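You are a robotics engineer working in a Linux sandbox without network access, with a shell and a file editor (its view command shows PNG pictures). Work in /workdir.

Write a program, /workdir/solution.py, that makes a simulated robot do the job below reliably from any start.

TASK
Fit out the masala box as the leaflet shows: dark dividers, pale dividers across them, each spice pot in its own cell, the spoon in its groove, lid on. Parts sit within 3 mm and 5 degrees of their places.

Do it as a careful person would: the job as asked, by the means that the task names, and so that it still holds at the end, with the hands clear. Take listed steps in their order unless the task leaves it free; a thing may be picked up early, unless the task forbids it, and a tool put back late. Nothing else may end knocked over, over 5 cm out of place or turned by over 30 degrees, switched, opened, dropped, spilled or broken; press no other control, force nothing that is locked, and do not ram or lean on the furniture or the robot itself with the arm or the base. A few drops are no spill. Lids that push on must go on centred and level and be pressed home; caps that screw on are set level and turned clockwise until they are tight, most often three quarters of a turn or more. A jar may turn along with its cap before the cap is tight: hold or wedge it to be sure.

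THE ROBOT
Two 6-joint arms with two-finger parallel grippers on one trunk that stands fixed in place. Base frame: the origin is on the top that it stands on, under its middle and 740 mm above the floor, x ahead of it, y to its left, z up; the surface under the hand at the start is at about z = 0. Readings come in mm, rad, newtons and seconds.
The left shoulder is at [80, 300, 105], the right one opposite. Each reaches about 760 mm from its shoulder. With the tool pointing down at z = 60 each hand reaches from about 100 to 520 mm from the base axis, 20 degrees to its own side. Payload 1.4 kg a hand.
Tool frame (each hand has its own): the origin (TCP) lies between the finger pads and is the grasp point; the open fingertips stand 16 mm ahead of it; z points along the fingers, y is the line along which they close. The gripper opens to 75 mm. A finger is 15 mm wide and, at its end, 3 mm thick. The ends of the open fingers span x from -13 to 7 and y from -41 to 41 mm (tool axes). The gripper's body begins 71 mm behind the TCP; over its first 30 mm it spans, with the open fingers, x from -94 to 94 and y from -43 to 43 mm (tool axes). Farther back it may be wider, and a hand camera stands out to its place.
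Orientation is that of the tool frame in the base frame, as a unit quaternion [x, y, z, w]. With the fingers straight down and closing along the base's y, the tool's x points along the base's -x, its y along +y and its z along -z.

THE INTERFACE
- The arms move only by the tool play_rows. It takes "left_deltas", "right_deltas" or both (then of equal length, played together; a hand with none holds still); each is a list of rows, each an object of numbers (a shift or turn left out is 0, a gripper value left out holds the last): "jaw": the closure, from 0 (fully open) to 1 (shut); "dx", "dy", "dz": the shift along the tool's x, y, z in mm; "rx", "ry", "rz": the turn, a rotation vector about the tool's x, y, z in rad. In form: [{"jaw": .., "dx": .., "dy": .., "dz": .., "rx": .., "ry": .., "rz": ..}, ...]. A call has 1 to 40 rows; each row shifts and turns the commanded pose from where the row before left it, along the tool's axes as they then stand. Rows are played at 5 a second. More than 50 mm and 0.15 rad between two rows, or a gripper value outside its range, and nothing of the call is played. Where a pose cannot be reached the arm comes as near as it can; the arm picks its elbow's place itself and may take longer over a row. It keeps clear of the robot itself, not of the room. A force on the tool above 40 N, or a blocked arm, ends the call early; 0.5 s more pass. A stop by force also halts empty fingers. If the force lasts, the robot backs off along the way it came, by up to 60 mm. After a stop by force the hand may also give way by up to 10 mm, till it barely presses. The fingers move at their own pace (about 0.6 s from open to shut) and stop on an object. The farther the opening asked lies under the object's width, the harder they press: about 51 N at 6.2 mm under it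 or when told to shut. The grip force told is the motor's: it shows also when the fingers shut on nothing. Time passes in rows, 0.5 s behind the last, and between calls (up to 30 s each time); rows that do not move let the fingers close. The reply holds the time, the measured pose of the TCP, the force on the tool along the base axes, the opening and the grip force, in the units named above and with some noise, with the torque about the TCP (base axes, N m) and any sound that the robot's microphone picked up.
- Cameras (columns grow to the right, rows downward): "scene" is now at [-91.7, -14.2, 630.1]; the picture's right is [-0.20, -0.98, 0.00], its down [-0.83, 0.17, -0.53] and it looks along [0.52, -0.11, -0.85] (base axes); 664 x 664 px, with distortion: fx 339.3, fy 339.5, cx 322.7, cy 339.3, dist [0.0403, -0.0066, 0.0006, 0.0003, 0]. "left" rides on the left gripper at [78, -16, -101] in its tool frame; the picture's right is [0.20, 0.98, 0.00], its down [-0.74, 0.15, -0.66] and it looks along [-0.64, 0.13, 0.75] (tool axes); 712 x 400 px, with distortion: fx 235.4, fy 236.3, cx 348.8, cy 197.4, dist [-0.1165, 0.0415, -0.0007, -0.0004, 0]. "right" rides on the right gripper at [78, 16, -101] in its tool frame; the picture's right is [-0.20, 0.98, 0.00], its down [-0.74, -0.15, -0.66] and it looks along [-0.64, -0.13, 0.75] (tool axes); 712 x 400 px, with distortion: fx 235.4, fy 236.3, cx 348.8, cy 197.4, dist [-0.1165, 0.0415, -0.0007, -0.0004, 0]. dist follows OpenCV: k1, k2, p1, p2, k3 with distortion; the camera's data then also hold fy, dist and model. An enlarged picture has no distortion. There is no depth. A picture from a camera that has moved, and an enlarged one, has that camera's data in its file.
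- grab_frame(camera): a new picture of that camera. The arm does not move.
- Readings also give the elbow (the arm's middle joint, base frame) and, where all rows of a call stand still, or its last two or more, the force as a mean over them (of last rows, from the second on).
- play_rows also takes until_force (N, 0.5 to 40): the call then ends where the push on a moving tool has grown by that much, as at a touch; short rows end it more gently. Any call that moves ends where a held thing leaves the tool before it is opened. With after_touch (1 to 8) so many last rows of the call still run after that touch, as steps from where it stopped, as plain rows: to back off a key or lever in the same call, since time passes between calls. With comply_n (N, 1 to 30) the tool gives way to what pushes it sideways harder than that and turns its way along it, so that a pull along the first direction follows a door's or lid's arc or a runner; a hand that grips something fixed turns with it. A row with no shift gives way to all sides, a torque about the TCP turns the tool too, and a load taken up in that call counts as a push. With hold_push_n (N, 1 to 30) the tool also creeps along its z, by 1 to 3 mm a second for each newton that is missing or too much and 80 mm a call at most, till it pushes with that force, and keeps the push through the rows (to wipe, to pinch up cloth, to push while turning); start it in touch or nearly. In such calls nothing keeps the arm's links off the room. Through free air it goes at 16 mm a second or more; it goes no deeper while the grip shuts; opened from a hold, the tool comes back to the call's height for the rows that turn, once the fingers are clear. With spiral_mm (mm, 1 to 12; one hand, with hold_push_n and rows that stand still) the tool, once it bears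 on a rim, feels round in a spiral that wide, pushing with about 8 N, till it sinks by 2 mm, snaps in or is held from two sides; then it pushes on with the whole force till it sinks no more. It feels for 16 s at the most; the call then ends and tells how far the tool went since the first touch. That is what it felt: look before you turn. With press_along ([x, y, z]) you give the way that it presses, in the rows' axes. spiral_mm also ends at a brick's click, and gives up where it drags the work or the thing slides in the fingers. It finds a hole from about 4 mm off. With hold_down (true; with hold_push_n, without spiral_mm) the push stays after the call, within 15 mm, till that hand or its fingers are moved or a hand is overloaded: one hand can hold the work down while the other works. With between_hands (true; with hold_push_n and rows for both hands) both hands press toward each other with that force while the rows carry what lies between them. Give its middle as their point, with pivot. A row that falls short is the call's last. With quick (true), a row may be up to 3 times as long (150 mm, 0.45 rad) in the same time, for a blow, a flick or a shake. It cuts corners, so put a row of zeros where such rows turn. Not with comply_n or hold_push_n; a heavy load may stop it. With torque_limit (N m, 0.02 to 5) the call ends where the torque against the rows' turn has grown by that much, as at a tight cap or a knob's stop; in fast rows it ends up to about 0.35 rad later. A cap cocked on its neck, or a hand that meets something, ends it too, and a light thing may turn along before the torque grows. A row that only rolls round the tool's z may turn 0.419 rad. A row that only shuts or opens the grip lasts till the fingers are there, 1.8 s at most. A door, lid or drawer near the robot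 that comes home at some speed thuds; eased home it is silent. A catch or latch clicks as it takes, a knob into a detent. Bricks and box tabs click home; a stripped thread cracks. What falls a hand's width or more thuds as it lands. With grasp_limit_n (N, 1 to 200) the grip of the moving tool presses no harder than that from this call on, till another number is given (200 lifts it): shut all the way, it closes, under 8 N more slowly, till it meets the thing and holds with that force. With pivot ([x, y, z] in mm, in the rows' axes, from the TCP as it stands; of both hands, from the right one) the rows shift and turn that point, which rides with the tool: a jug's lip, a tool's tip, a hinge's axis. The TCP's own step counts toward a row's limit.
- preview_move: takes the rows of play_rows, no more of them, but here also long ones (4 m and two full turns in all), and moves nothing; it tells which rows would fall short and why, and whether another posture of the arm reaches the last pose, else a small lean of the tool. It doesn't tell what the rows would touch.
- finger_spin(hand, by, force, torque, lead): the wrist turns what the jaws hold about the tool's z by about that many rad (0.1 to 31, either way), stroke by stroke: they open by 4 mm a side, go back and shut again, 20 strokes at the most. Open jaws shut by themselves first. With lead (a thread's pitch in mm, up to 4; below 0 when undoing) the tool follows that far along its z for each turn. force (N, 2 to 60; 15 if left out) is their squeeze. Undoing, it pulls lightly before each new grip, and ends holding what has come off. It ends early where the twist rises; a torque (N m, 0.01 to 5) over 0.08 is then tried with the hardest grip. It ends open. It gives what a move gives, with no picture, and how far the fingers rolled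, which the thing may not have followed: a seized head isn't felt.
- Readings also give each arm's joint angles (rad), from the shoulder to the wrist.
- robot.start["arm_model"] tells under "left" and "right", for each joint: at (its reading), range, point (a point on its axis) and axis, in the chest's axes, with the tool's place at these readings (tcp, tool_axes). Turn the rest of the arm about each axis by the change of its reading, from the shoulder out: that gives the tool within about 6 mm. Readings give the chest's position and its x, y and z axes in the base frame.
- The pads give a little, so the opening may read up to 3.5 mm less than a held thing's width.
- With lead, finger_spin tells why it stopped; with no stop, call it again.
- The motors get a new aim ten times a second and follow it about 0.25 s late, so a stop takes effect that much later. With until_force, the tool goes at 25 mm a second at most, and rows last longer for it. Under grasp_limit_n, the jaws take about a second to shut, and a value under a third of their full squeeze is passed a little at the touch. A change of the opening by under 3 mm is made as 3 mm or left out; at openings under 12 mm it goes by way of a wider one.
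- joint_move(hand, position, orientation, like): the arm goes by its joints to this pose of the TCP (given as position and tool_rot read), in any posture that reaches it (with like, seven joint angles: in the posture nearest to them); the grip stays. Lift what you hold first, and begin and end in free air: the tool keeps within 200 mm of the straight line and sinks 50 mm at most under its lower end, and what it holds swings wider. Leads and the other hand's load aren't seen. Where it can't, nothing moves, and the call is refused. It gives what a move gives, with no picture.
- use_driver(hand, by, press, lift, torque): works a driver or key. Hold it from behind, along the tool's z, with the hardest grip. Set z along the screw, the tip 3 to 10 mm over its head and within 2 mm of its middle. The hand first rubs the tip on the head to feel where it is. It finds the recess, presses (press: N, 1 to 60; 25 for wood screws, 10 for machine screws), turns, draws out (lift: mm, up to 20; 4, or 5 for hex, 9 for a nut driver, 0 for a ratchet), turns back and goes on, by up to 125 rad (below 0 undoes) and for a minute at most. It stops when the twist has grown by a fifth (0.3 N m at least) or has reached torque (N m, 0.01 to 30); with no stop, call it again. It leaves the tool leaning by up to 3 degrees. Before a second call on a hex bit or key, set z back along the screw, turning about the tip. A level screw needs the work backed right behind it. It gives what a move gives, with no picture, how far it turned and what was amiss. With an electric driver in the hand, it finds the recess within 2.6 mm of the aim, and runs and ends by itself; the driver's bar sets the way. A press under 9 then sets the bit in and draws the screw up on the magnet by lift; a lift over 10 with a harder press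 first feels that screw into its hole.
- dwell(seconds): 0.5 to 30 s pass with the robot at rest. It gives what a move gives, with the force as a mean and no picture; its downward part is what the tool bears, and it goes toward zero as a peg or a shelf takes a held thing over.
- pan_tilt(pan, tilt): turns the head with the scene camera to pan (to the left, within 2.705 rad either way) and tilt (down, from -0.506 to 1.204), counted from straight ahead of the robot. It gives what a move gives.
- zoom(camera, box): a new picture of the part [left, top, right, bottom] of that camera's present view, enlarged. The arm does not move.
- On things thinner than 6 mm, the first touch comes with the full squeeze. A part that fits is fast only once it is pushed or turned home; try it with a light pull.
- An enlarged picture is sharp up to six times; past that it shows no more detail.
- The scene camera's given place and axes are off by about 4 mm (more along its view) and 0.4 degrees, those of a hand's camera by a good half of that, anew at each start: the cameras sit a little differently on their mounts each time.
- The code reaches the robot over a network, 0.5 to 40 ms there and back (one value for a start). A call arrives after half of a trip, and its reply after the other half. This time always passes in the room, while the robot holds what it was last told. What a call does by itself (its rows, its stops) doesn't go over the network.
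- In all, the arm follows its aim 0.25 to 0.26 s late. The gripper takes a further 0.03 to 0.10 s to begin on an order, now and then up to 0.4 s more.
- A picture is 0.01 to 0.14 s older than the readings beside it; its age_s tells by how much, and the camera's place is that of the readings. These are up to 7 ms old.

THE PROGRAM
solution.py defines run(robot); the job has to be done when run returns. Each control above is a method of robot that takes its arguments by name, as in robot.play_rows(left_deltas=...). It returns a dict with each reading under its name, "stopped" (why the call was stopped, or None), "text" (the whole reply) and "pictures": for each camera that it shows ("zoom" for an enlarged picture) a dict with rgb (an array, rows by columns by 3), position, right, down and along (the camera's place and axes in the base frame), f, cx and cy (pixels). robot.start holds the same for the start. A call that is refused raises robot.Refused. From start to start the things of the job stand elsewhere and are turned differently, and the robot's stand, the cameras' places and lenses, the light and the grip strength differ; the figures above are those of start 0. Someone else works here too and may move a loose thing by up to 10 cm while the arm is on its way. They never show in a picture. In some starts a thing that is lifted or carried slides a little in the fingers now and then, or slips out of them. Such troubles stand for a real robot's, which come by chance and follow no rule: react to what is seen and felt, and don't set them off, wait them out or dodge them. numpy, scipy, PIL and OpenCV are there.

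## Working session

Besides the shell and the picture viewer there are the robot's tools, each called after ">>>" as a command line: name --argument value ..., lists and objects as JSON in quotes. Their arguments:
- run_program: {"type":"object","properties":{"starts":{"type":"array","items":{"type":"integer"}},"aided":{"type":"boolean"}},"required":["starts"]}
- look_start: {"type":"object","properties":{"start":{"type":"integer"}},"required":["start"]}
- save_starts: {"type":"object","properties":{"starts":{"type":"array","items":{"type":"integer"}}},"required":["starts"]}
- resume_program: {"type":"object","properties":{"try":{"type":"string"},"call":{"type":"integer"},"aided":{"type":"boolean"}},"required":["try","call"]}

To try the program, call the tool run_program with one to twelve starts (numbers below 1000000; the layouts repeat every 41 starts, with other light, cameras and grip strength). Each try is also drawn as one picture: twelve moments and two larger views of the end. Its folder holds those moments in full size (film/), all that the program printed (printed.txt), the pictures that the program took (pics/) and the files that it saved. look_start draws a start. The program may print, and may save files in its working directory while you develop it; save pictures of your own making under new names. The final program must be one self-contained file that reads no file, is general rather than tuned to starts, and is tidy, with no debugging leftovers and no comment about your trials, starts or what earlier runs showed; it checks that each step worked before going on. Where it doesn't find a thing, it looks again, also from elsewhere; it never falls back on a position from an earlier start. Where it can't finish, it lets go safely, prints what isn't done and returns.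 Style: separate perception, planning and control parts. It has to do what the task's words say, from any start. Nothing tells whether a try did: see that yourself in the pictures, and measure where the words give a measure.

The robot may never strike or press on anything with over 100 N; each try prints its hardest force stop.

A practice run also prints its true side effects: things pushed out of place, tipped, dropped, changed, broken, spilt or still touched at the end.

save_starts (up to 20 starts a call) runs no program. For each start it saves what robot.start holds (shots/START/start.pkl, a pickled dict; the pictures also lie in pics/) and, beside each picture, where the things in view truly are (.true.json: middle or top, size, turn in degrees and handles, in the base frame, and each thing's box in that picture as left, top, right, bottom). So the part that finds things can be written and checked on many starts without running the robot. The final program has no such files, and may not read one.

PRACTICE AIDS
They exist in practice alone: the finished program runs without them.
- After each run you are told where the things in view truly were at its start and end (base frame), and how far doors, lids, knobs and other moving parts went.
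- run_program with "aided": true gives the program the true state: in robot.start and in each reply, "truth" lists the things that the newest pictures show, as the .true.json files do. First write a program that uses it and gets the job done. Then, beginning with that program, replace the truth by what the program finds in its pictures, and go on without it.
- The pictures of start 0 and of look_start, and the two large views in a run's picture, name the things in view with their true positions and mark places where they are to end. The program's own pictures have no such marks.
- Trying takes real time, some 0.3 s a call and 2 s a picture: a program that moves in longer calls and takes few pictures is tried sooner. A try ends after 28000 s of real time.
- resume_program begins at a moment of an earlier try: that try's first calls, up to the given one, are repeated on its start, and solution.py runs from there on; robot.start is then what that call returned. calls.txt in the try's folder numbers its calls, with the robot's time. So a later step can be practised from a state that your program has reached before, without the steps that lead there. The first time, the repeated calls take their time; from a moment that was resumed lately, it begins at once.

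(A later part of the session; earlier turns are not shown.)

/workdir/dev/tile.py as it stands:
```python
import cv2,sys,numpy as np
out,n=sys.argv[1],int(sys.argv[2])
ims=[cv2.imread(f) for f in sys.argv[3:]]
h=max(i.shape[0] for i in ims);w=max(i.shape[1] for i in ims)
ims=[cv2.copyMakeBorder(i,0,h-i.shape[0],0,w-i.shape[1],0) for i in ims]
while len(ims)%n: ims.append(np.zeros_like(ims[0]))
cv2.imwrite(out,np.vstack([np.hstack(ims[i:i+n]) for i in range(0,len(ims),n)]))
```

>>> run_program --starts '[8]'

```text
start 8: the program ran to its end; ended at 21 s after 32 calls; force stops 0; side effects: none; picture: runs/005_start8/film.png
truly, at the start (base frame, mm): wooden masala box middle [428.0, -52.0, 17.0], turned -93.0 degrees; dark divider middle [429.0, 161.0, 19.0], turned -2.0 degrees; pale divider middle [427.0, 105.0, 19.0], turned -2.0 degrees; dark divider middle [428.0, 133.0, 19.0], turned -2.0 degrees; pale divider middle [426.0, 77.0, 19.0], turned -2.0 degrees; yellow turmeric pot middle [250.0, -260.0, 21.0], turned 113.0 degrees; red chilli pot middle [526.0, 243.0, 21.0], turned 79.0 degrees; green cardamom pot middle [231.0, -383.0, 21.0], turned -96.0 degrees; black mustard pot middle [269.0, 420.0, 21.0], turned -159.0 degrees; white salt pot middle [408.0, 385.0, 21.0], turned 4.0 degrees; brown cumin pot middle [149.0, -192.0, 21.0], turned -122.0 degrees; orange mace pot middle [417.0, 217.0, 21.0], turned -2.0 degrees; pink rose petal pot middle [125.0, 99.0, 21.0], turned -112.0 degrees; beige sesame pot middle [269.0, 126.0, 21.0], turned 12.0 degrees; little wooden spice spoon middle [247.0, -96.0, 16.0], turned -124.0 degrees; glazed masala box lid middle [405.0, -294.0, 28.0], turned -4.0 degrees
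truly, at the end (base frame, mm): wooden masala box middle [428.0, -52.0, 17.0], turned -93.0 degrees; dark divider middle [429.0, 161.0, 19.0], turned -2.0 degrees; pale divider middle [427.0, 105.0, 19.0], turned -2.0 degrees; dark divider middle [428.0, 133.0, 19.0], turned -2.0 degrees; pale divider middle [426.0, 77.0, 19.0], turned -2.0 degrees; yellow turmeric pot middle [250.0, -260.0, 21.0], turned 113.0 degrees; red chilli pot middle [526.0, 243.0, 21.0], turned 79.0 degrees; green cardamom pot middle [231.0, -383.0, 21.0], turned -96.0 degrees; black mustard pot middle [269.0, 420.0, 21.0], turned -159.0 degrees; white salt pot middle [408.0, 385.0, 21.0], turned 4.0 degrees; brown cumin pot middle [149.0, -192.0, 21.0], turned -122.0 degrees; orange mace pot middle [417.0, 217.0, 21.0], turned -2.0 degrees; pink rose petal pot middle [125.0, 99.0, 21.0], turned -112.0 degrees; beige sesame pot middle [269.0, 126.0, 21.0], turned 12.0 degrees; little wooden spice spoon middle [247.0, -96.0, 16.0], turned -124.0 degrees; glazed masala box lid middle [405.0, -294.0, 28.0], turned -4.0 degrees
.707, -0.003, 0.001] [0.665, 0.297, 0.0, 1.342, 1.501, 1.567, -0.909] [-5.0, 1.4, -3.5] None [] 8.6
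dy+.5 8.8 [332.0, 129.8, 160.3] [0.708, 0.707, -0.002, 0.002] [0.665, 0.297, 0.0, 1.342, 1.501, 1.567, -0.908] [-1.9, 1.5, -2.3] None [] 9.4
dy+.5 9.6 [333.4, 129.1, 160.8] [0.708, 0.706, -0.002, 0.003] [0.665, 0.3, 0.0, 1.333, 1.501, 1.567, -0.909] [-2.1, 0.9, -0.7] None [] 9.9
dy-.5 10.3 [333.4, 129.1, 160.8] [0.708, 0.706, -0.002, 0.003] [0.665, 0.3, 0.0, 1.333, 1.501, 1.567, -0.909] [-1.9, 1.3, -0.8] None [] 10.4
dy-.5 11.0 [333.9, 129.9, 160.7] [0.708, 0.706, -0.002, 0.003] [0.663, 0.3, 0.0, 1.335, 1.501, 1.567, -0.911] [3.7, -3.9, 1.6] None [] 10.8
dy-.5 11.8 [332.4, 130.3, 159.0] [0.708, 0.706, -0.003, -0.001] [0.663, 0.3, 0.0, 1.344, 1.501, 1.567, -0.909] [1.1, -1.5, 1.7] None [] 11.3
dy-.5 12.5 [332.0, 130.1, 158.9] [0.708, 0.706, -0.002, -0.001] [0.665, 0.3, 0.0, 1.344, 1.501, 1.567, -0.909] [0.1, -0.3, -0.5] None [] 11.8
dy-.5 13.2 [331.8, 129.9, 159.2] [0.708, 0.706, -0.002, -0.001] [0.665, 0.3, 0.0, 1.344, 1.501, 1.567, -0.909] [1.0, -1.1, 1.0] None [] 12.2
dy-.5 13.9 [331.8, 129.9, 159.1] [0.708, 0.706, -0.002, -0.001] [0.665, 0.3, 0.0, 1.344, 1.501, 1.567, -0.909] [0.8, -0.6, 0.6] None [] 13.2
dy-.5 14.7 [331.6, 129.6, 159.1] [0.709, 0.705, -0.002, -0.001] [0.667, 0.3, 0.0, 1.344, 1.501, 1.567, -0.909] [2.0, -1.7, 2.0] None [] 13.7
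dy-.5 15.4 [331.0, 128.9, 159.0] [0.709, 0.705, -0.002, -0.001] [0.668, 0.298, 0.0, 1.346, 1.501, 1.566, -0.908] [7.6, -4.5, 4.5] None [] 14.2
dy-.5 16.1 [329.8, 129.7, 158.6] [0.708, 0.707, -0.001, -0.002] [0.67, 0.295, 0.0, 1.353, 1.499, 1.569, -0.902] [1.9, -1.2, 1.6] None [] 14.7
dy-.5 16.9 [329.5, 129.7, 159.1] [0.708, 0.707, -0.001, -0.002] [0.672, 0.293, 0.0, 1.353, 1.499, 1.569, -0.901] [2.0, -1.0, 1.2] None [] 15.1
dwell 18.4 [329.6, 129.7, 159.0] [0.708, 0.707, -0.001, -0.002] [0.672, 0.293, 0.0, 1.353, 1.499, 1.569, -0.901] [2.3, -1.4, 1.7] None [] 16.0
jm 19.1 [330.9, 130.7, 158.6] [0.706, 0.708, -0.001, -0.001] [0.667, 0.295, 0.0, 1.353, 1.497, 1.569, -0.902] [-4.1, 2.3, -2.7] None [] 16.7
jm 19.9 [329.8, 130.5, 158.9] [0.707, 0.707, -0.001, -0.002] [0.668, 0.293, 0.0, 1.353, 1.499, 1.569, -0.902] [-0.7, -0.1, -1.0] None [] 17.2
jm 20.6 [331.4, 130.4, 160.1] [0.707, 0.707, -0.001, 0.001] [0.667, 0.293, 0.0, 1.347, 1.499, 1.569, -0.904] [-3.0, 1.9, 0.1] None [] 17.8
jm 21.3 [334.7, 129.2, 160.8] [0.707, 0.707, -0.001, 0.003] [0.663, 0.304, 0.0, 1.332, 1.501, 1.569, -0.908] [-6.3, 3.2, -3.4] None [] 18.3
```

```bash
cd /workdir; R=$(ls -d runs/*|tail -1); cat $R/printed.txt; ls $R/pics | grep png | head -20 | tr '\n' ' '
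```

```text
rows 1.3 [400.8, 296.3, 147.9] [0.001, 1.0, -0.003, -0.001] [0.007, 0.461, 0.0, 1.166, 1.518, 1.566, 0.007] [-6.9, 0.1, -3.7] None [] 2.2
clock: 1.3
left_position: [400.8, 296.3, 147.9]
left_tool_rot: [0.001, 1.0, -0.003, -0.001]
left_ft_force: [-6.9, 0.1, -3.7]
left_ft_torque: [0.02, -0.11, 0.0]
left_opening: 75.1
left_grasp_force: 0.1
left_joint angles: [0.007, 0.461, 0.0, 1.166, 1.518, 1.566, 0.007]
left_elbow: [197.0, 299.0, 342.0]
right_position: [399.2, -296.3, 118.9]
right_tool_rot: [0.0, 1.0, 0.003, -0.014]
right_ft_force: [-0.2, 0.5, 0.4]
right_ft_torque: [-0.01, -0.03, -0.01]
right_opening: 75.1
right_grasp_force: 0.1
right_joint angles: [0.007, 0.464, 0.0, 1.279, 1.424, 1.566, 0.007]
right_elbow: [198.0, -299.0, 341.0]
left joints allow a turn about the tool's z of: [2.094, -2.094]
chest position: [0.1, 0.1, 104.9]
chest axes: [[1.0, 0.0, 0.0], [0.0, 1.0, 0.0], [0.0, 0.0, 1.0]]
head pan, tilt: [0.005, 0.991]
jm 2.4 [330.5, 127.8, 158.8] [0.706, 0.708, -0.004, 0.003] [0.67, 0.295, 0.0, 1.349, 1.492, 1.562, -0.899] [6.1, -4.9, 2.4] None [] 2.9
clock: 2.4
left_position: [330.5, 127.8, 158.8]
left_tool_rot: [0.706, 0.708, -0.004, 0.003]
left_ft_force: [6.1, -4.9, 2.4]
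left_ft_torque: [-0.03, 0.05, 0.07]
left_opening: 75.1
left_grasp_force: 0.0
left_joint angles: [0.67, 0.295, 0.0, 1.349, 1.492, 1.562, -0.899]
left_elbow: [136.0, 239.9, 358.1]
right_position: [399.2, -296.5, 119.0]
right_tool_rot: [0.0, 1.0, 0.003, -0.013]
right_ft_force: [0.7, -0.8, 0.7]
right_ft_torque: [0.01, -0.03, -0.03]
right_opening: 75.1
right_grasp_force: 0.1
right_joint angles: [0.007, 0.464, 0.0, 1.279, 1.424, 1.566, 0.007]
right_elbow: [198.0, -299.0, 341.0]
chest position: [0.1, 0.1, 104.9]
chest axes: [[1.0, 0.0, 0.0], [0.0, 1.0, 0.0], [0.0, 0.0, 1.0]]
head pan, tilt: [0.005, 0.991]
{'stopped': None, 'text': 'left hand would fall short: row 1 (row 1: joint 4 at its end (1 is at the shoulder); short by 267.0 mm and 0.0 rad; no clear posture reaches the last pose from here)', 'left hand would fall short': 'row 1 (row 1: joint 4 at its end (1 is at the shoulder); short by 267.0 mm and 0.0 rad; no clear posture reaches the last pose from here)', 'pictures': {}}
rows 3.7 [330.7, 129.4, 159.0] [0.708, 0.707, -0.002, -0.001] [0.668, 0.295, 0.0, 1.349, 1.497, 1.567, -0.904] [0.7, -0.7, 0.7] None [] 5.1
dy+.5 4.5 [330.8, 129.6, 158.9] [0.708, 0.707, -0.002, -0.001] [0.668, 0.295, 0.0, 1.349, 1.497, 1.567, -0.904] [0.0, -0.8, -0.4] None [] 6.2
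dy+.5 5.2 [331.2, 129.8, 160.1] [0.708, 0.707, -0.002, 0.0] [0.667, 0.297, 0.0, 1.344, 1.503, 1.567, -0.908] [-3.0, 2.0, -2.6] None [] 6.7
dy+.5 5.9 [331.1, 129.3, 160.1] [0.709, 0.706, -0.003, 0.0] [0.668, 0.297, 0.0, 1.344, 1.501, 1.567, -0.906] [-3.8, 3.7, -3.8] None [] 7.2
dy+.5 6.6 [331.4, 129.4, 160.2] [0.708, 0.707, -0.002, 0.001] [0.667, 0.295, 0.0, 1.344, 1.501, 1.567, -0.906] [-0.4, -0.1, -0.7] None [] 7.7
dy+.5 7.4 [331.7, 129.9, 160.0] [0.708, 0.707, -0.002, 0.001] [0.665, 0.297, 0.0, 1.344, 1.501, 1.567, -0.908] [-1.0, 0.5, -0.4] None [] 8.1
dy+.5 8.1 [332.1, 130.0, 160.2] [0.708, 0.707, -0.003, 0.001] [0.665, 0.297, 0.0, 1.342, 1.501, 1.567, -0.909] [-5.0, 1.4, -3.5] None [] 8.6
dy+.5 8.8 [332.0, 129.8, 160.3] [0.708, 0.707, -0.002, 0.002] [0.665, 0.297, 0.0, 1.342, 1.501, 1.567, -0.908] [-1.9, 1.5, -2.3] None [] 9.4
dy+.5 9.6 [333.4, 129.1, 160.8] [0.708, 0.706, -0.002, 0.003] [0.665, 0.3, 0.0, 1.333, 1.501, 1.567, -0.909] [-2.1, 0.9, -0.7] None [] 9.9
dy-.5 10.3 [333.4, 129.1, 160.8] [0.708, 0.706, -0.002, 0.003] [0.665, 0.3, 0.0, 1.333, 1.501, 1.567, -0.909] [-1.9, 1.3, -0.8] None [] 10.4
dy-.5 11.0 [333.9, 129.9, 160.7] [0.708, 0.706, -0.002, 0.003] [0.663, 0.3, 0.0, 1.335, 1.501, 1.567, -0.911] [3.7, -3.9, 1.6] None [] 10.8
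dy-.5 11.8 [332.4, 130.3, 159.0] [0.708, 0.706, -0.003, -0.001] [0.663, 0.3, 0.0, 1.344, 1.501, 1.567, -0.909] [1.1, -1.5, 1.7] None [] 11.3
dy-.5 12.5 [332.0, 130.1, 158.9] [0.708, 0.706, -0.002, -0.001] [0.665, 0.3, 0.0, 1.344, 1.501, 1.567, -0.909] [0.1, -0.3, -0.5] None [] 11.8
dy-.5 13.2 [331.8, 129.9, 159.2] [0.708, 0.706, -0.002, -0.001] [0.665, 0.3, 0.0, 1.344, 1.501, 1.567, -0.909] [1.0, -1.1, 1.0] None [] 12.2
dy-.5 13.9 [331.8, 129.9, 159.1] [0.708, 0.706, -0.002, -0.001] [0.665, 0.3, 0.0, 1.344, 1.501, 1.567, -0.909] [0.8, -0.6, 0.6] None [] 13.2
dy-.5 14.7 [331.6, 129.6, 159.1] [0.709, 0.705, -0.002, -0.001] [0.667, 0.3, 0.0, 1.344, 1.501, 1.567, -0.909] [2.0, -1.7, 2.0] None [] 13.7
dy-.5 15.4 [331.0, 128.9, 159.0] [0.709, 0.705, -0.002, -0.001] [0.668, 0.298, 0.0, 1.346, 1.501, 1.566, -0.908] [7.6, -4.5, 4.5] None [] 14.2
dy-.5 16.1 [329.8, 129.7, 158.6] [0.708, 0.707, -0.001, -0.002] [0.67, 0.295, 0.0, 1.353, 1.499, 1.569, -0.902] [1.9, -1.2, 1.6] None [] 14.7
dy-.5 16.9 [329.5, 129.7, 159.1] [0.708, 0.707, -0.001, -0.002] [0.672, 0.293, 0.0, 1.353, 1.499, 1.569, -0.901] [2.0, -1.0, 1.2] None [] 15.1
dwell 18.4 [329.6, 129.7, 159.0] [0.708, 0.707, -0.001, -0.002] [0.672, 0.293, 0.0, 1.353, 1.499, 1.569, -0.901] [2.3, -1.4, 1.7] None [] 16.0
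jm 19.1 [330.9, 130.7, 158.6] [0.706, 0.708, -0.001, -0.001] [0.667, 0.295, 0.0, 1.353, 1.497, 1.569, -0.902] [-4.1, 2.3, -2.7] None [] 16.7
jm 19.9 [329.8, 130.5, 158.9] [0.707, 0.707, -0.001, -0.002] [0.668, 0.293, 0.0, 1.353, 1.499, 1.569, -0.902] [-0.7, -0.1, -1.0] None [] 17.2
jm 20.6 [331.4, 130.4, 160.1] [0.707, 0.707, -0.001, 0.001] [0.667, 0.293, 0.0, 1.347, 1.499, 1.569, -0.904] [-3.0, 1.9, 0.1] None [] 17.8
jm 21.3 [334.7, 129.2, 160.8] [0.707, 0.707, -0.001, 0.003] [0.663, 0.304, 0.0, 1.332, 1.501, 1.569, -0.908] [-6.3, 3.2, -3.4] None [] 18.3
000_left.png 000_right.png 000_scene.png 001_zoom.png 002_zoom.png 005_scene.png 006_zoom.png 009_zoom.png 
```

```bash
cd /workdir; P=runs/005_start8/pics; python3 dev/tile.py dev/a.png 2 $P/001_zoom.png $P/002_zoom.png $P/006_zoom.png $P/009_zoom.png
```

```text
(no output)
```

View /workdir/dev/a.png

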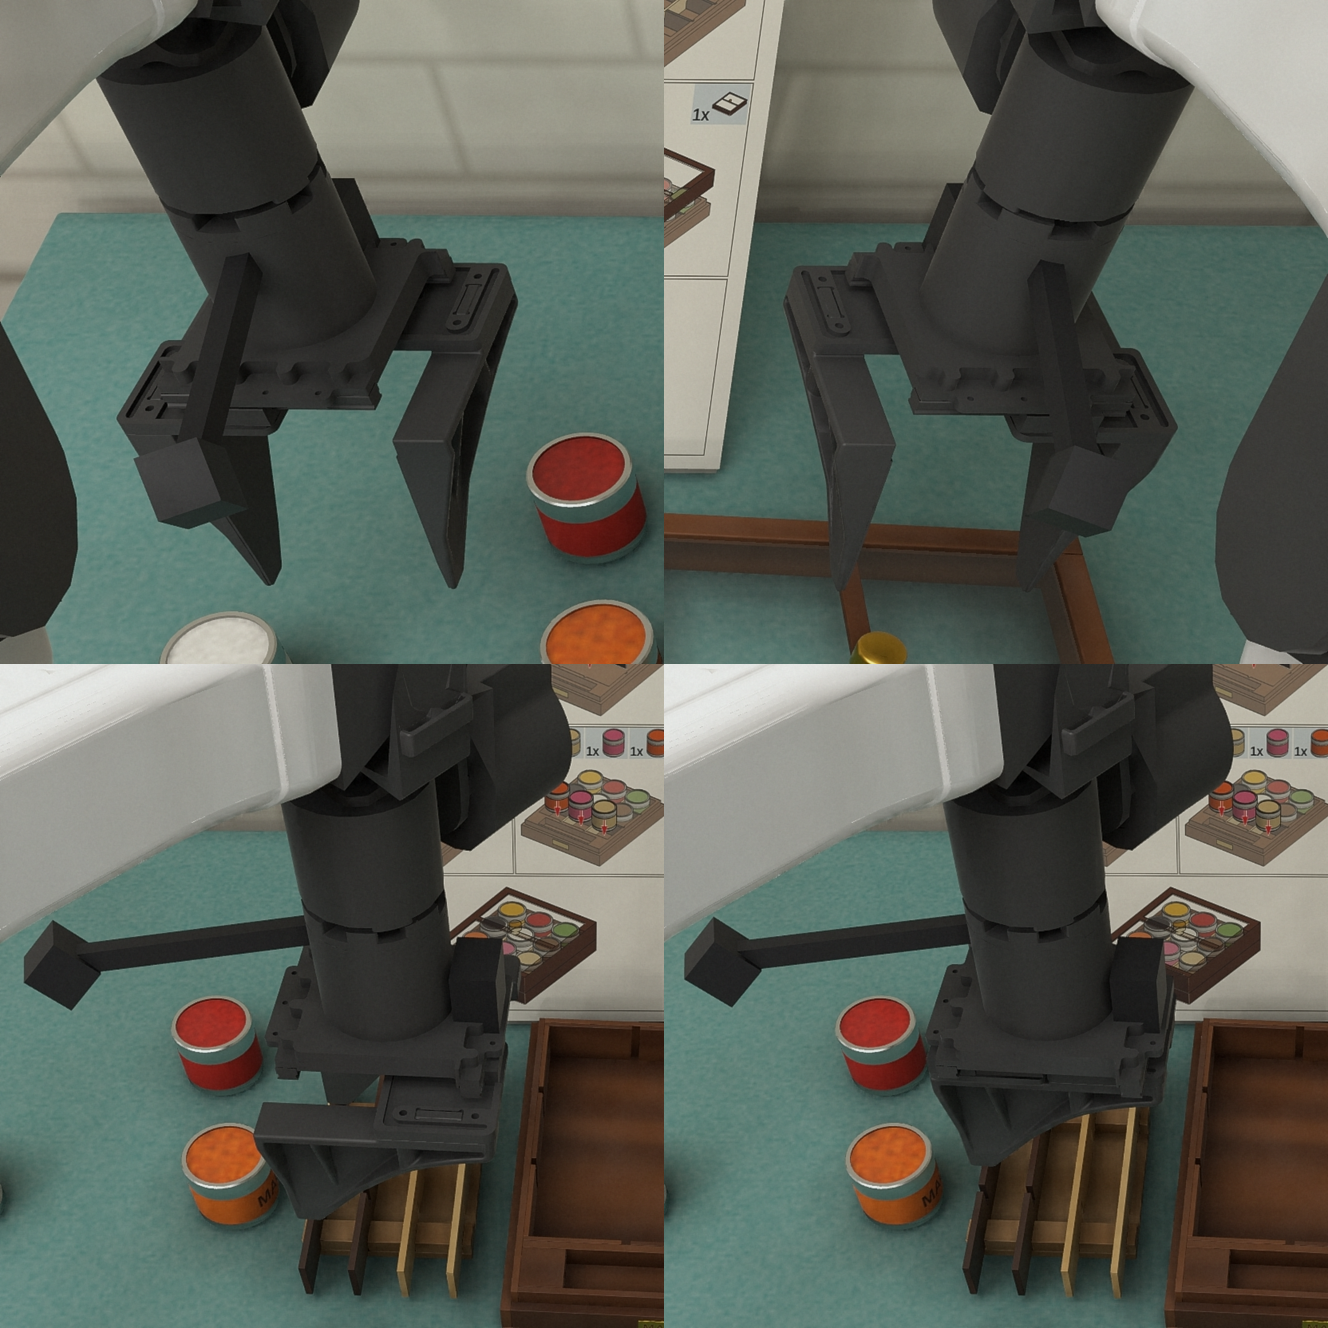

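```bash
cd /workdir; mkdir -p dev/x; cat > dev/base.py <<'E'
import numpy as np, pickle, time, cv2
from scipy.spatial.transform import Rotation as Ro
def rot(v): return Ro.from_rotvec(v).as_matrix()
def rx(a): return rot([a,0,0])
def ry(a): return rot([0,a,0])
def rz(a): return rot([0,0,a])
def pose(R=None,p=(0,0,0)):
    T=np.eye(4);T[:3,3]=p
    if R is not None:T[:3,:3]=R
    return T
def inv(T): return pose(T[:3,:3].T,-T[:3,:3].T@T[:3,3])
def xf(T,P): return np.asarray(P,float)@T[:3,:3].T+T[:3,3]
def rv(R): return Ro.from_matrix(R).as_rotvec()
D=np.pi/180
def down(yaw,tilt=0,side=0): return rz(yaw*D)@rx(side*D)@ry(np.pi-tilt*D)
R0=np.array([[0,0,1.],[0,1,0],[-1,0,0]])
BASE={'left':np.array([60,300,0.]),'right':np.array([60,-300,0.])}
L1,L2,A2=264.,np.hypot(245,60),np.arctan2(60,245)
def ik(h,T):
    W=xf(T,[-44,0,-166.3])-BASE[h]
    a0=np.arctan2(W[1],W[0]);M=rz(-a0)@T[:3,:3]@R0.T
    a4=np.arcsin(M[1,0]);ph=np.arctan2(-M[2,0],M[0,0]);a5=np.arctan2(-M[1,2],M[1,1])
    r=np.hypot(W[0],W[1])-74*np.cos(ph)-20;z=W[2]+74*np.sin(ph)-105
    d=np.hypot(r,z);c=(d*d-L1*L1-L2*L2)/(2*L1*L2)
    if abs(c)>1: return None
    e=np.arccos(c);a1=np.arctan2(r,z)-np.arctan2(L2*np.sin(e),L1+L2*np.cos(e))
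    q3=e+A2
    return np.array([a0,a1,q3,ph-a1-(q3-np.pi/2),a4,a5])
def fk(h,a):
    R=rz(a[0]);p=BASE[h]+R@[20,0,105]
    R=R@ry(a[1]);p=p+R@[0,0,264]
    R=R@ry(a[2]-np.pi/2);p=p+R@[245,0,60]
    R=R@ry(a[3]);p=p+R@[74,0,0]
    R=R@rz(a[4])@rx(a[5])@R0
    return pose(R,p+R@[44,0,166.3])
def okq(a): return a is not None and abs(a[3])<1.52 and abs(a[4])<1.5 and abs(a[5])<2.04 and a[2]>0.45
def reading(r,h): return pose(Ro.from_quat(r[h+'_tool_rot']).as_matrix(),r[h+'_position'])
def campose(p): return pose(np.array([p['right'],p['down'],p['along']]).T,p['position'])
class Rig:
    def __init__(s,robot):
        s.r=robot;s.last=robot.start;s.log=[('start',robot.start,None)];s.cmd={h:reading(robot.start,h) for h in BASE}
    def note(s,tag,r):
        if 'left_position' in r: s.last=r
        s.log.append((tag,r,dict(s.cmd),{k:v for k,v in s.last.items() if k not in('pictures','text','arm_model')}));return r
    def jm(s,h,T):
        a=ik(h,T)
        if not okq(a): print('skip',h,T[:3,3],a);return None
        r=s.r.joint_move(hand=h,position=T[:3,3].tolist(),orientation=Ro.from_matrix(T[:3,:3]).as_quat().tolist());s.cmd[h]=T
        return s.note('jm',r)
    def rows(s,h,Ts,jaw=None,**k):
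        rows=[]
        for T in Ts:
            d=inv(s.cmd[h])@T;s.cmd[h]=T;v=rv(d[:3,:3])
            rows.append(dict(zip(('dx','dy','dz','rx','ry','rz'),map(float,[*d[:3,3],*v]))))
        if jaw is not None: rows[0]['jaw']=jaw
        return s.note('rows',s.r.play_rows(**{h+'_deltas':rows},**k))
    def line(s,h,T,step=30,hold=0,**k):
        A=s.cmd[h];v=rv(A[:3,:3].T@T[:3,:3]);dp=T[:3,3]-A[:3,3]
        n=int(max(np.linalg.norm(dp)/step,np.linalg.norm(v)/0.12))+1
        return s.rows(h,[pose(A[:3,:3]@rot(v*i/n),A[:3,3]+dp*i/n) for i in range(1,n+1)]+[T]*hold,**k)
    def jaw(s,h,v,**k): return s.rows(h,[s.cmd[h]],jaw=v,**k)
    def pic(s,c,tag='pic'): return s.note(tag,s.r.grab_frame(camera=c))['pictures'][c]
    def zoom(s,c,box,tag='zoom'):
        r=s.note(tag,s.r.zoom(camera=c,box=[int(b) for b in box]));r['cam']=c;return r['pictures']['zoom']
    def save(s): pickle.dump(s.log,open('e.pkl','wb'))
E
cat > dev/x/e2.py <<'E'
def run(robot):
    g=Rig(robot)
    h='right'
    g.jm(h,pose(down(-20,10),[380,-330,200]))
    for v in (0,0.5,0.75,1.0):
        g.jaw(h,v);g.pic(h,'fing');g.zoom(h,[150,130,560,360],'fingz')
    g.jaw(h,0)
    for p,yaw,tilt in [((400,-70,130),30,0),((420,-60,110),0,10),((440,-60,130),70,15),((400,-20,120),90,10),((430,-90,100),-40,10),((460,-40,150),30,25),((400,-100,90),45,0),((330,-80,120),20,0),((420,-50,75),90,20),((450,-50,75),10,20)]:
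        if g.jm(h,pose(down(yaw,tilt),p)) is None: continue
        g.rows(h,[g.cmd[h]]*3)
        g.pic(h,'box');g.zoom(h,[170,0,530,200],'boxz')
    g.jm(h,pose(down(-40,20),[300,-450,200]))
    h='left'
    for p,yaw,tilt in [((400,130,110),0,0),((400,100,100),-70,10),((420,0,130),-60,15),((400,-20,110),-90,20),((450,-20,120),-20,25),((260,-90,90),-60,15),((280,120,100),-30,0)]:
        if g.jm(h,pose(down(yaw,tilt),p)) is None: continue
        g.rows(h,[g.cmd[h]]*3)
        g.pic(h,'box');g.zoom(h,[170,0,530,200],'boxz')
    g.jm(h,pose(down(40,20),[300,450,200]))
    g.pic('scene')
    g.zoom('scene',[290,250,400,360])
    g.zoom('scene',[385,255,515,365])
    g.save()
E
cat dev/base.py dev/x/e2.py > solution.py; python3 -c "
import sys;sys.path.insert(0,'dev')
from base import *
T=pose(down(-90),[330,130,160]);a=ik('left',T);print(a,fk('left',a)-T)"
```

```text
[-6.70207882e-01  2.91531627e-01  1.35038096e+00  1.49968007e+00
 -9.59746582e-17  9.00588445e-01] [[-8.05937083e-17 -3.33066907e-16 -6.92226408e-17  0.00000000e+00]
 [-2.22044605e-16  6.48103079e-17  4.32370969e-17  5.68434189e-14]
 [ 1.60449018e-17 -2.02435677e-17  1.11022302e-16 -5.68434189e-14]
 [ 0.00000000e+00  0.00000000e+00  0.00000000e+00  0.00000000e+00]]
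```

>>> run_program --starts '[8]' --aided true

```text
start 8: the program ran to its end; ended at 46 s after 83 calls; force stops 0; side effects: none; picture: runs/006_start8/film.png
truly, at the start (base frame, mm): wooden masala box middle [428.0, -52.0, 17.0], turned -93.0 degrees; dark divider middle [429.0, 161.0, 19.0], turned -2.0 degrees; pale divider middle [427.0, 105.0, 19.0], turned -2.0 degrees; dark divider middle [428.0, 133.0, 19.0], turned -2.0 degrees; pale divider middle [426.0, 77.0, 19.0], turned -2.0 degrees; yellow turmeric pot middle [250.0, -260.0, 21.0], turned 113.0 degrees; red chilli pot middle [526.0, 243.0, 21.0], turned 79.0 degrees; green cardamom pot middle [231.0, -383.0, 21.0], turned -96.0 degrees; black mustard pot middle [269.0, 420.0, 21.0], turned -159.0 degrees; white salt pot middle [408.0, 385.0, 21.0], turned 4.0 degrees; brown cumin pot middle [149.0, -192.0, 21.0], turned -122.0 degrees; orange mace pot middle [417.0, 217.0, 21.0], turned -2.0 degrees; pink rose petal pot middle [125.0, 99.0, 21.0], turned -112.0 degrees; beige sesame pot middle [269.0, 126.0, 21.0], turned 12.0 degrees; little wooden spice spoon middle [247.0, -96.0, 16.0], turned -124.0 degrees; glazed masala box lid middle [405.0, -294.0, 28.0], turned -4.0 degrees
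truly, at the end (base frame, mm): wooden masala box middle [428.0, -52.0, 17.0], turned -93.0 degrees; dark divider middle [429.0, 161.0, 19.0], turned -2.0 degrees; pale divider middle [427.0, 105.0, 19.0], turned -2.0 degrees; dark divider middle [428.0, 133.0, 19.0], turned -2.0 degrees; pale divider middle [426.0, 77.0, 19.0], turned -2.0 degrees; yellow turmeric pot middle [250.0, -260.0, 21.0], turned 113.0 degrees; red chilli pot middle [526.0, 243.0, 21.0], turned 79.0 degrees; green cardamom pot middle [231.0, -383.0, 21.0], turned -96.0 degrees; black mustard pot middle [269.0, 420.0, 21.0], turned -159.0 degrees; white salt pot middle [408.0, 385.0, 21.0], turned 4.0 degrees; brown cumin pot middle [149.0, -192.0, 21.0], turned -122.0 degrees; orange mace pot middle [417.0, 217.0, 21.0], turned -2.0 degrees; pink rose petal pot middle [125.0, 99.0, 21.0], turned -112.0 degrees; beige sesame pot middle [269.0, 126.0, 21.0], turned 12.0 degrees; little wooden spice spoon middle [247.0, -96.0, 16.0], turned -124.0 degrees; glazed masala box lid middle [405.0, -294.0, 28.0], turned -4.0 degrees
skip right [400. -70. 130.] [ 5.87874279e-01  8.58596995e-01  5.75719228e-01  1.70727643e+00
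 -7.86606015e-18  6.42755037e-02]
```

```bash
cd /workdir; R=$(ls -d runs/*|tail -1); echo $R; cat $R/printed.txt; python3 dev/tile.py dev/a.png 3 $(ls $R/pics/*_right.png $R/pics/*_left.png| grep -v 000_)
```

```text
runs/006_start8
skip right [400. -70. 130.] [ 5.87874279e-01  8.58596995e-01  5.75719228e-01  1.70727643e+00
 -7.86606015e-18  6.42755037e-02]
```

View /workdir/dev/a.png

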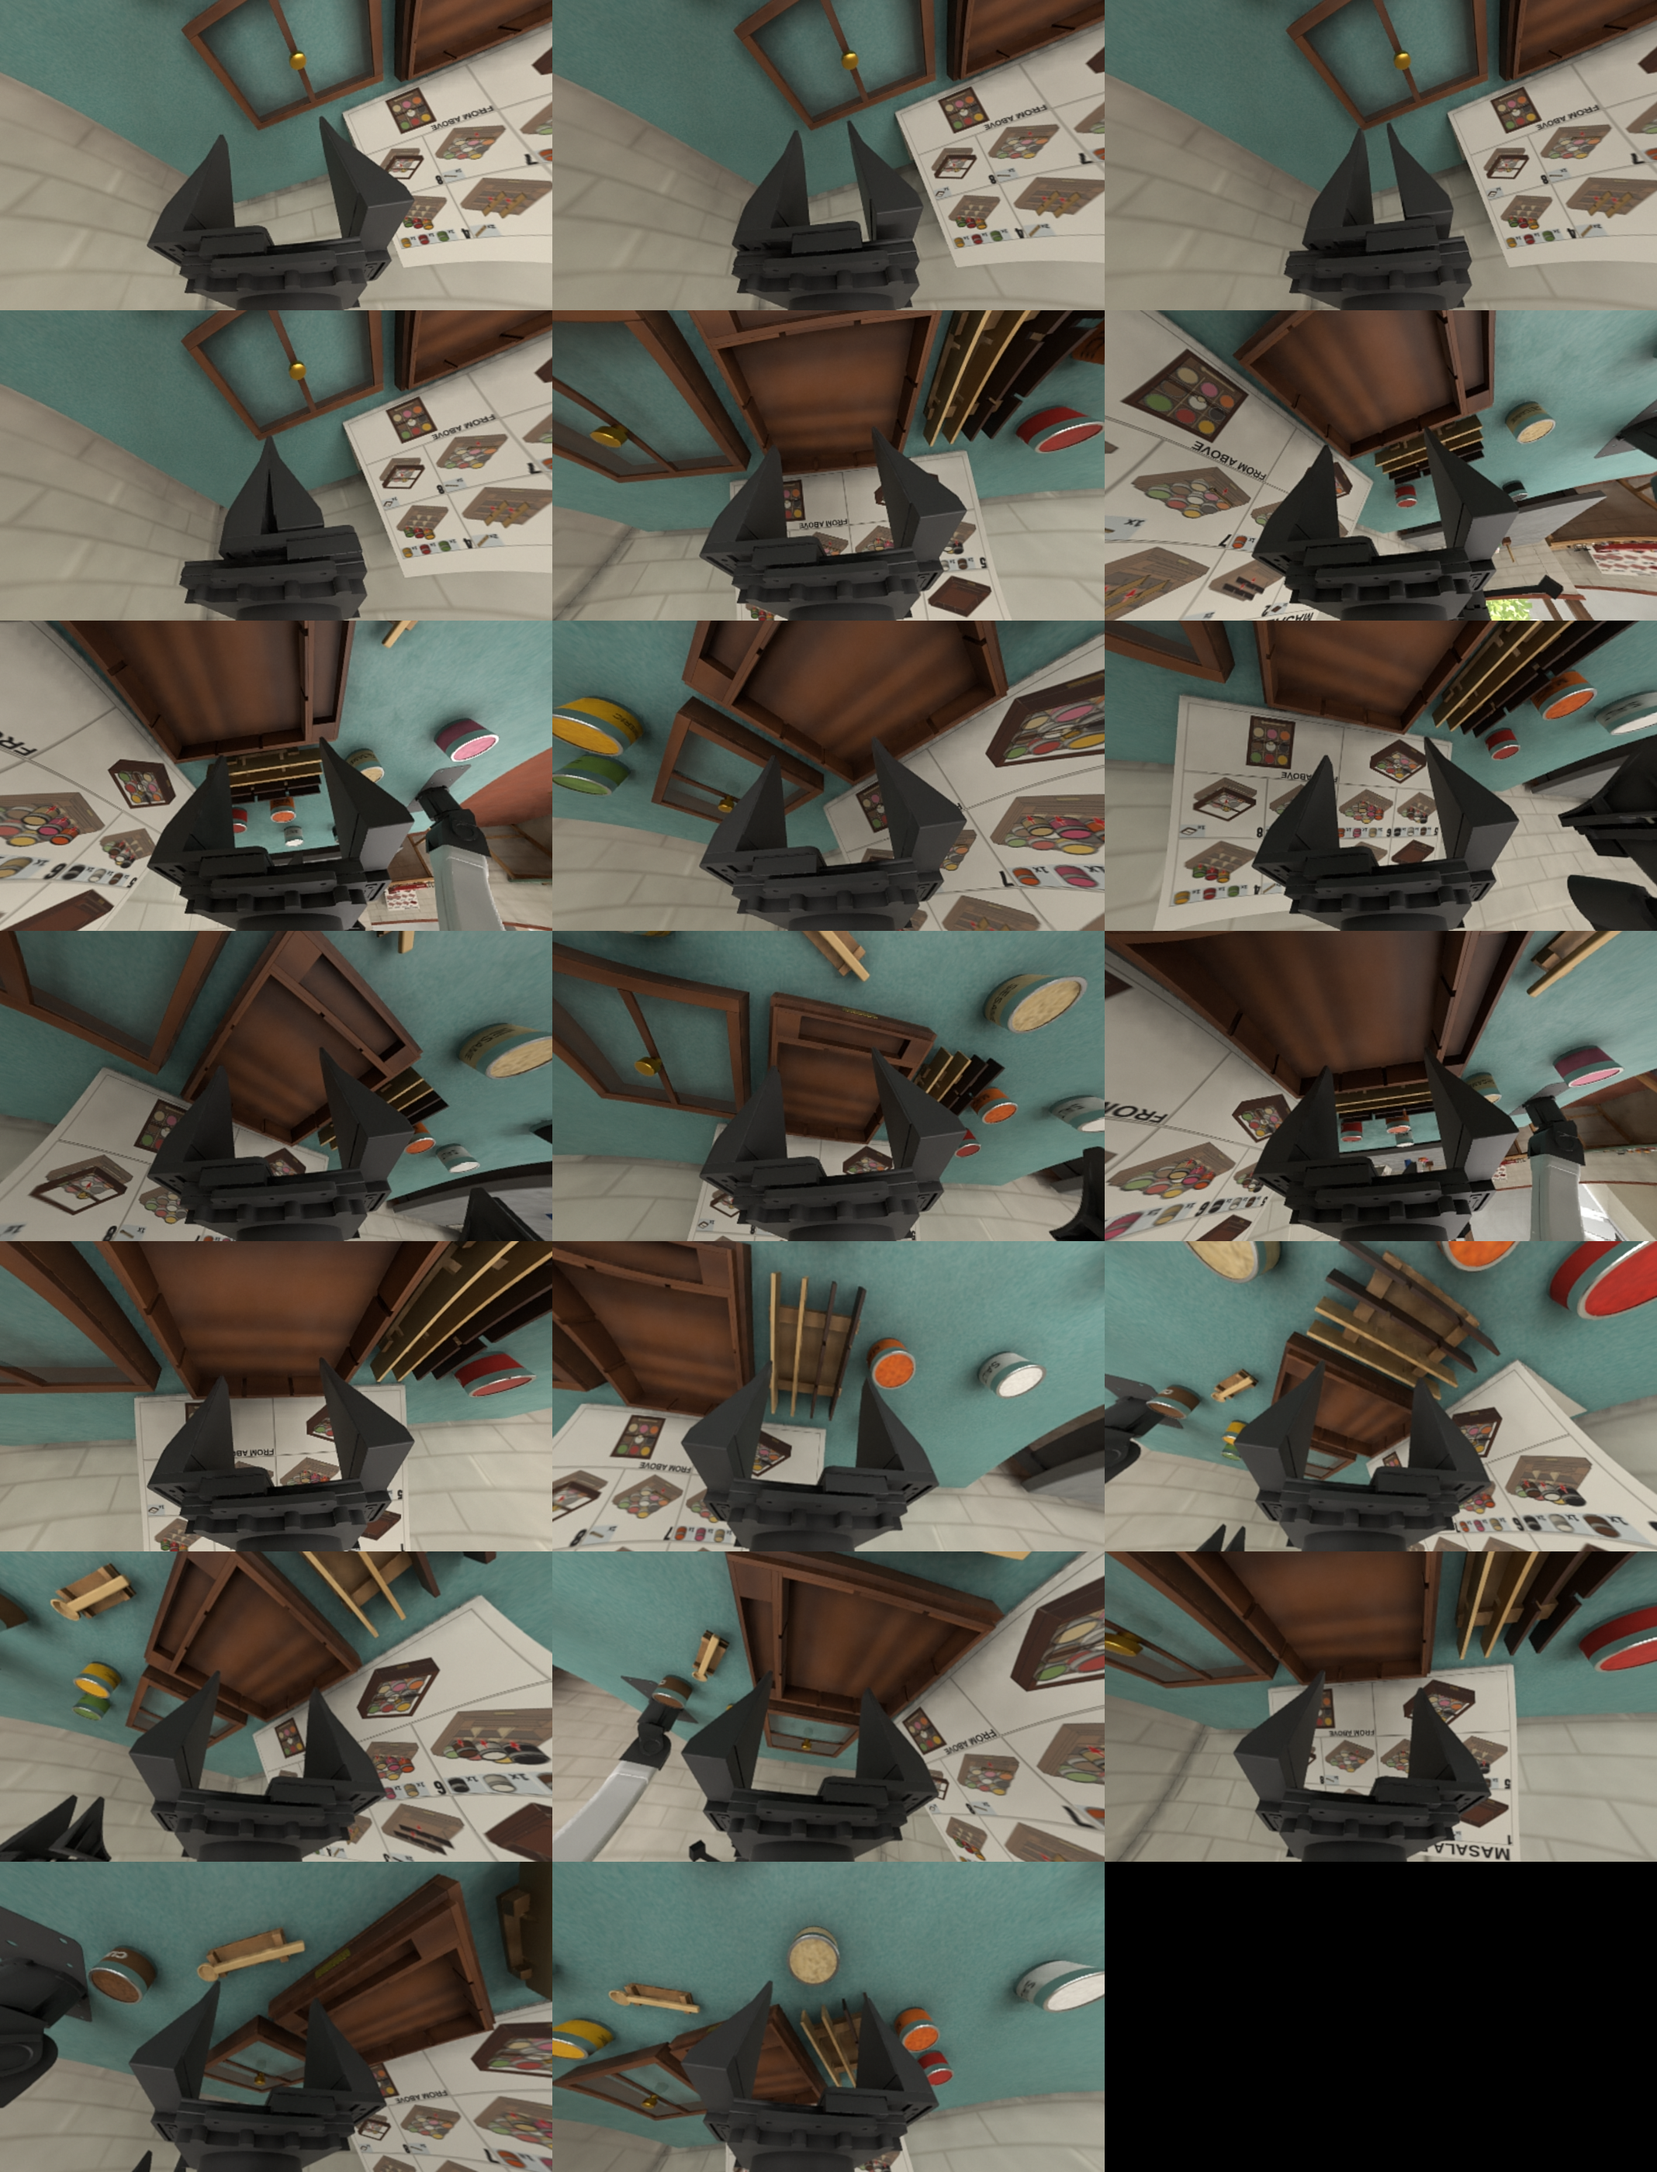

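```bash
cd /workdir; R=runs/006_start8; ls $R/pics/*zoom.png | tr '\n' ' '; Z=($(ls $R/pics/*zoom.png)); python3 dev/tile.py dev/a.png 2 ${Z[0]} ${Z[3]} ${Z[4]} ${Z[6]} ${Z[9]} ${Z[13]} ${Z[15]} ${Z[16]}
```

```text
runs/006_start8/pics/004_zoom.png runs/006_start8/pics/007_zoom.png runs/006_start8/pics/010_zoom.png runs/006_start8/pics/013_zoom.png runs/006_start8/pics/019_zoom.png runs/006_start8/pics/023_zoom.png runs/006_start8/pics/028_zoom.png runs/006_start8/pics/032_zoom.png runs/006_start8/pics/037_zoom.png runs/006_start8/pics/041_zoom.png runs/006_start8/pics/045_zoom.png runs/006_start8/pics/050_zoom.png runs/006_start8/pics/054_zoom.png runs/006_start8/pics/060_zoom.png runs/006_start8/pics/064_zoom.png runs/006_start8/pics/069_zoom.png runs/006_start8/pics/073_zoom.png runs/006_start8/pics/078_zoom.png runs/006_start8/pics/082_zoom.png runs/006_start8/pics/086_zoom.png runs/006_start8/pics/090_zoom.png runs/006_start8/pics/091_zoom.png 
```

View /workdir/dev/a.png

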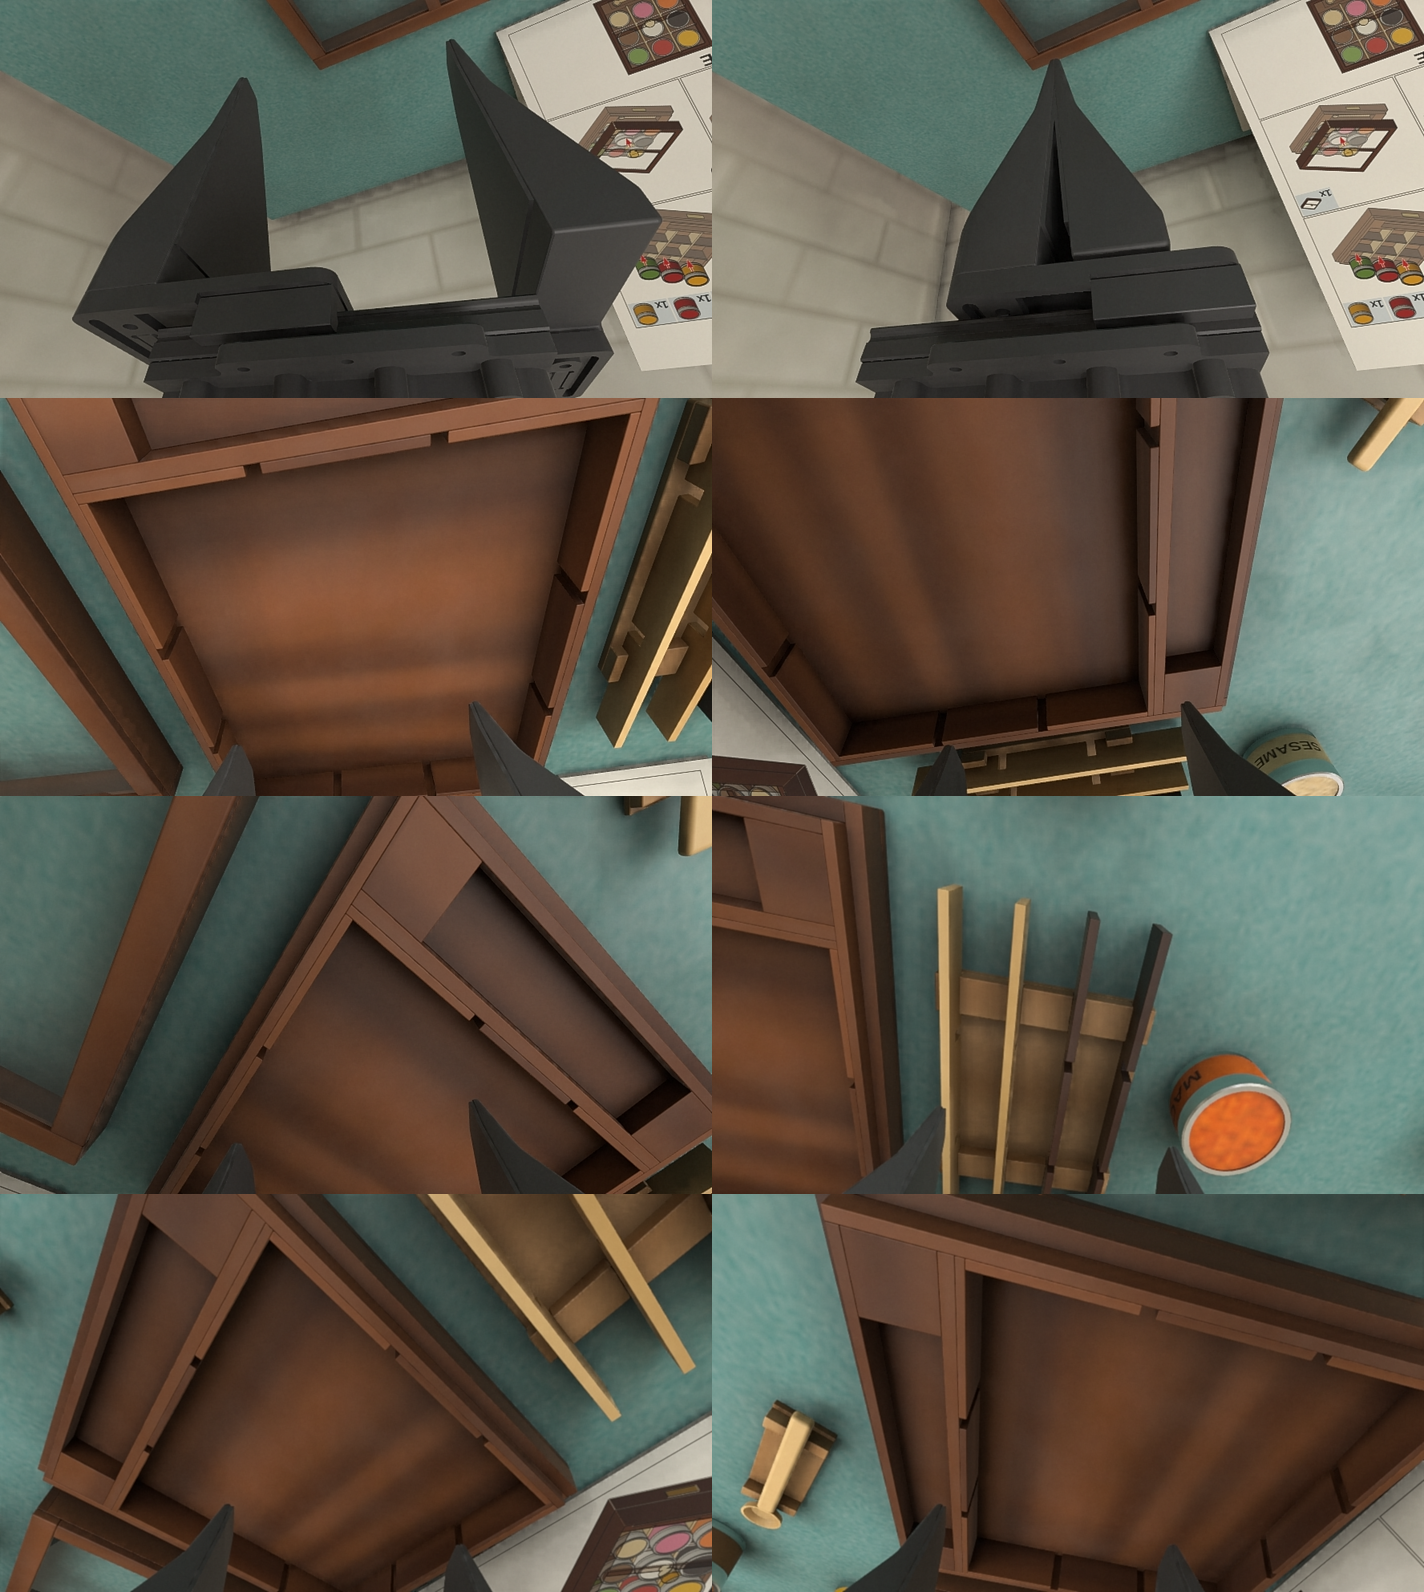

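```bash
cd /workdir; cat > dev/cam.py <<'E'
from base import *
class View:
    def __init__(s,p):
        s.rgb=p['rgb'];s.T=campose(p);s.T[:3,:3]=Ro.from_matrix(s.T[:3,:3]).as_matrix()
        s.f=np.array([p['f'],p.get('fy',p['f'])]);s.c=np.array([p['cx'],p['cy']]);s.k=np.array(p.get('dist',np.zeros(5)),float)
    def pix(s,Q):
        x=Q[...,0]/Q[...,2];y=Q[...,1]/Q[...,2];r=x*x+y*y;k=s.k
        g=1+r*(k[0]+r*(k[1]+r*k[4]))
        return np.stack([x*g+2*k[2]*x*y+k[3]*(r+2*x*x),y*g+k[2]*(r+2*y*y)+2*k[3]*x*y],-1)*s.f+s.c
    def project(s,P,T=None): return s.pix(xf(inv(s.T if T is None else T),P))
    def ray(s,uv):
        uv=np.atleast_2d(np.array(uv,float));K=np.array([[s.f[0],0,s.c[0]],[0,s.f[1],s.c[1]],[0,0,1]])
        n=cv2.undistortPointsIter(uv[:,None],K,s.k,None,None,(3,30,1e-9))[:,0]
        return np.c_[n,np.ones(len(n))]
    def hit(s,uv,z,T=None):
        T=s.T if T is None else T;d=s.ray(uv)@T[:3,:3].T
        return T[:3,3]+d*((z-T[2,3])/d[:,2])[:,None]
def ortho(v,T,z,xr,yr,sc):
    X,Y=np.meshgrid(np.arange(xr[0],xr[1],1/sc),np.arange(yr[1],yr[0],-1/sc))
    uv=v.project(np.stack([X,Y,np.full_like(X,z)],-1),T).astype(np.float32)
    return cv2.remap(v.rgb,uv[...,0],uv[...,1],cv2.INTER_CUBIC)
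def gam(im,g=0.6): return (255*(im/255.)**g).astype(np.uint8)
def save(n,im): cv2.imwrite(n,im[:,:,::-1])
def logviews(run,tags=None):
    L=pickle.load(open(run+'/e.pkl','rb'));o=[]
    for e in L[1:]:
        for c,p in e[1].get('pictures',{}).items():
            if tags is None or e[0] in tags:
                v=View(p);v.cam=e[1].get('cam',c);v.tag=e[0];v.cmd=e[2];v.read=e[3];v.truth=e[1].get('truth');o.append(v)
    return o
E
cd dev; python3 -c "
from cam import *
V=logviews('../runs/006_start8')
v=V[-2];print(v.cam,v.f,v.c)
save('a.png',cv2.resize(gam(v.rgb),None,fx=2.2,fy=2.2,interpolation=cv2.INTER_CUBIC))
"
```

```text
scene [2003.3 2003.3] [197.7 538.7]
```

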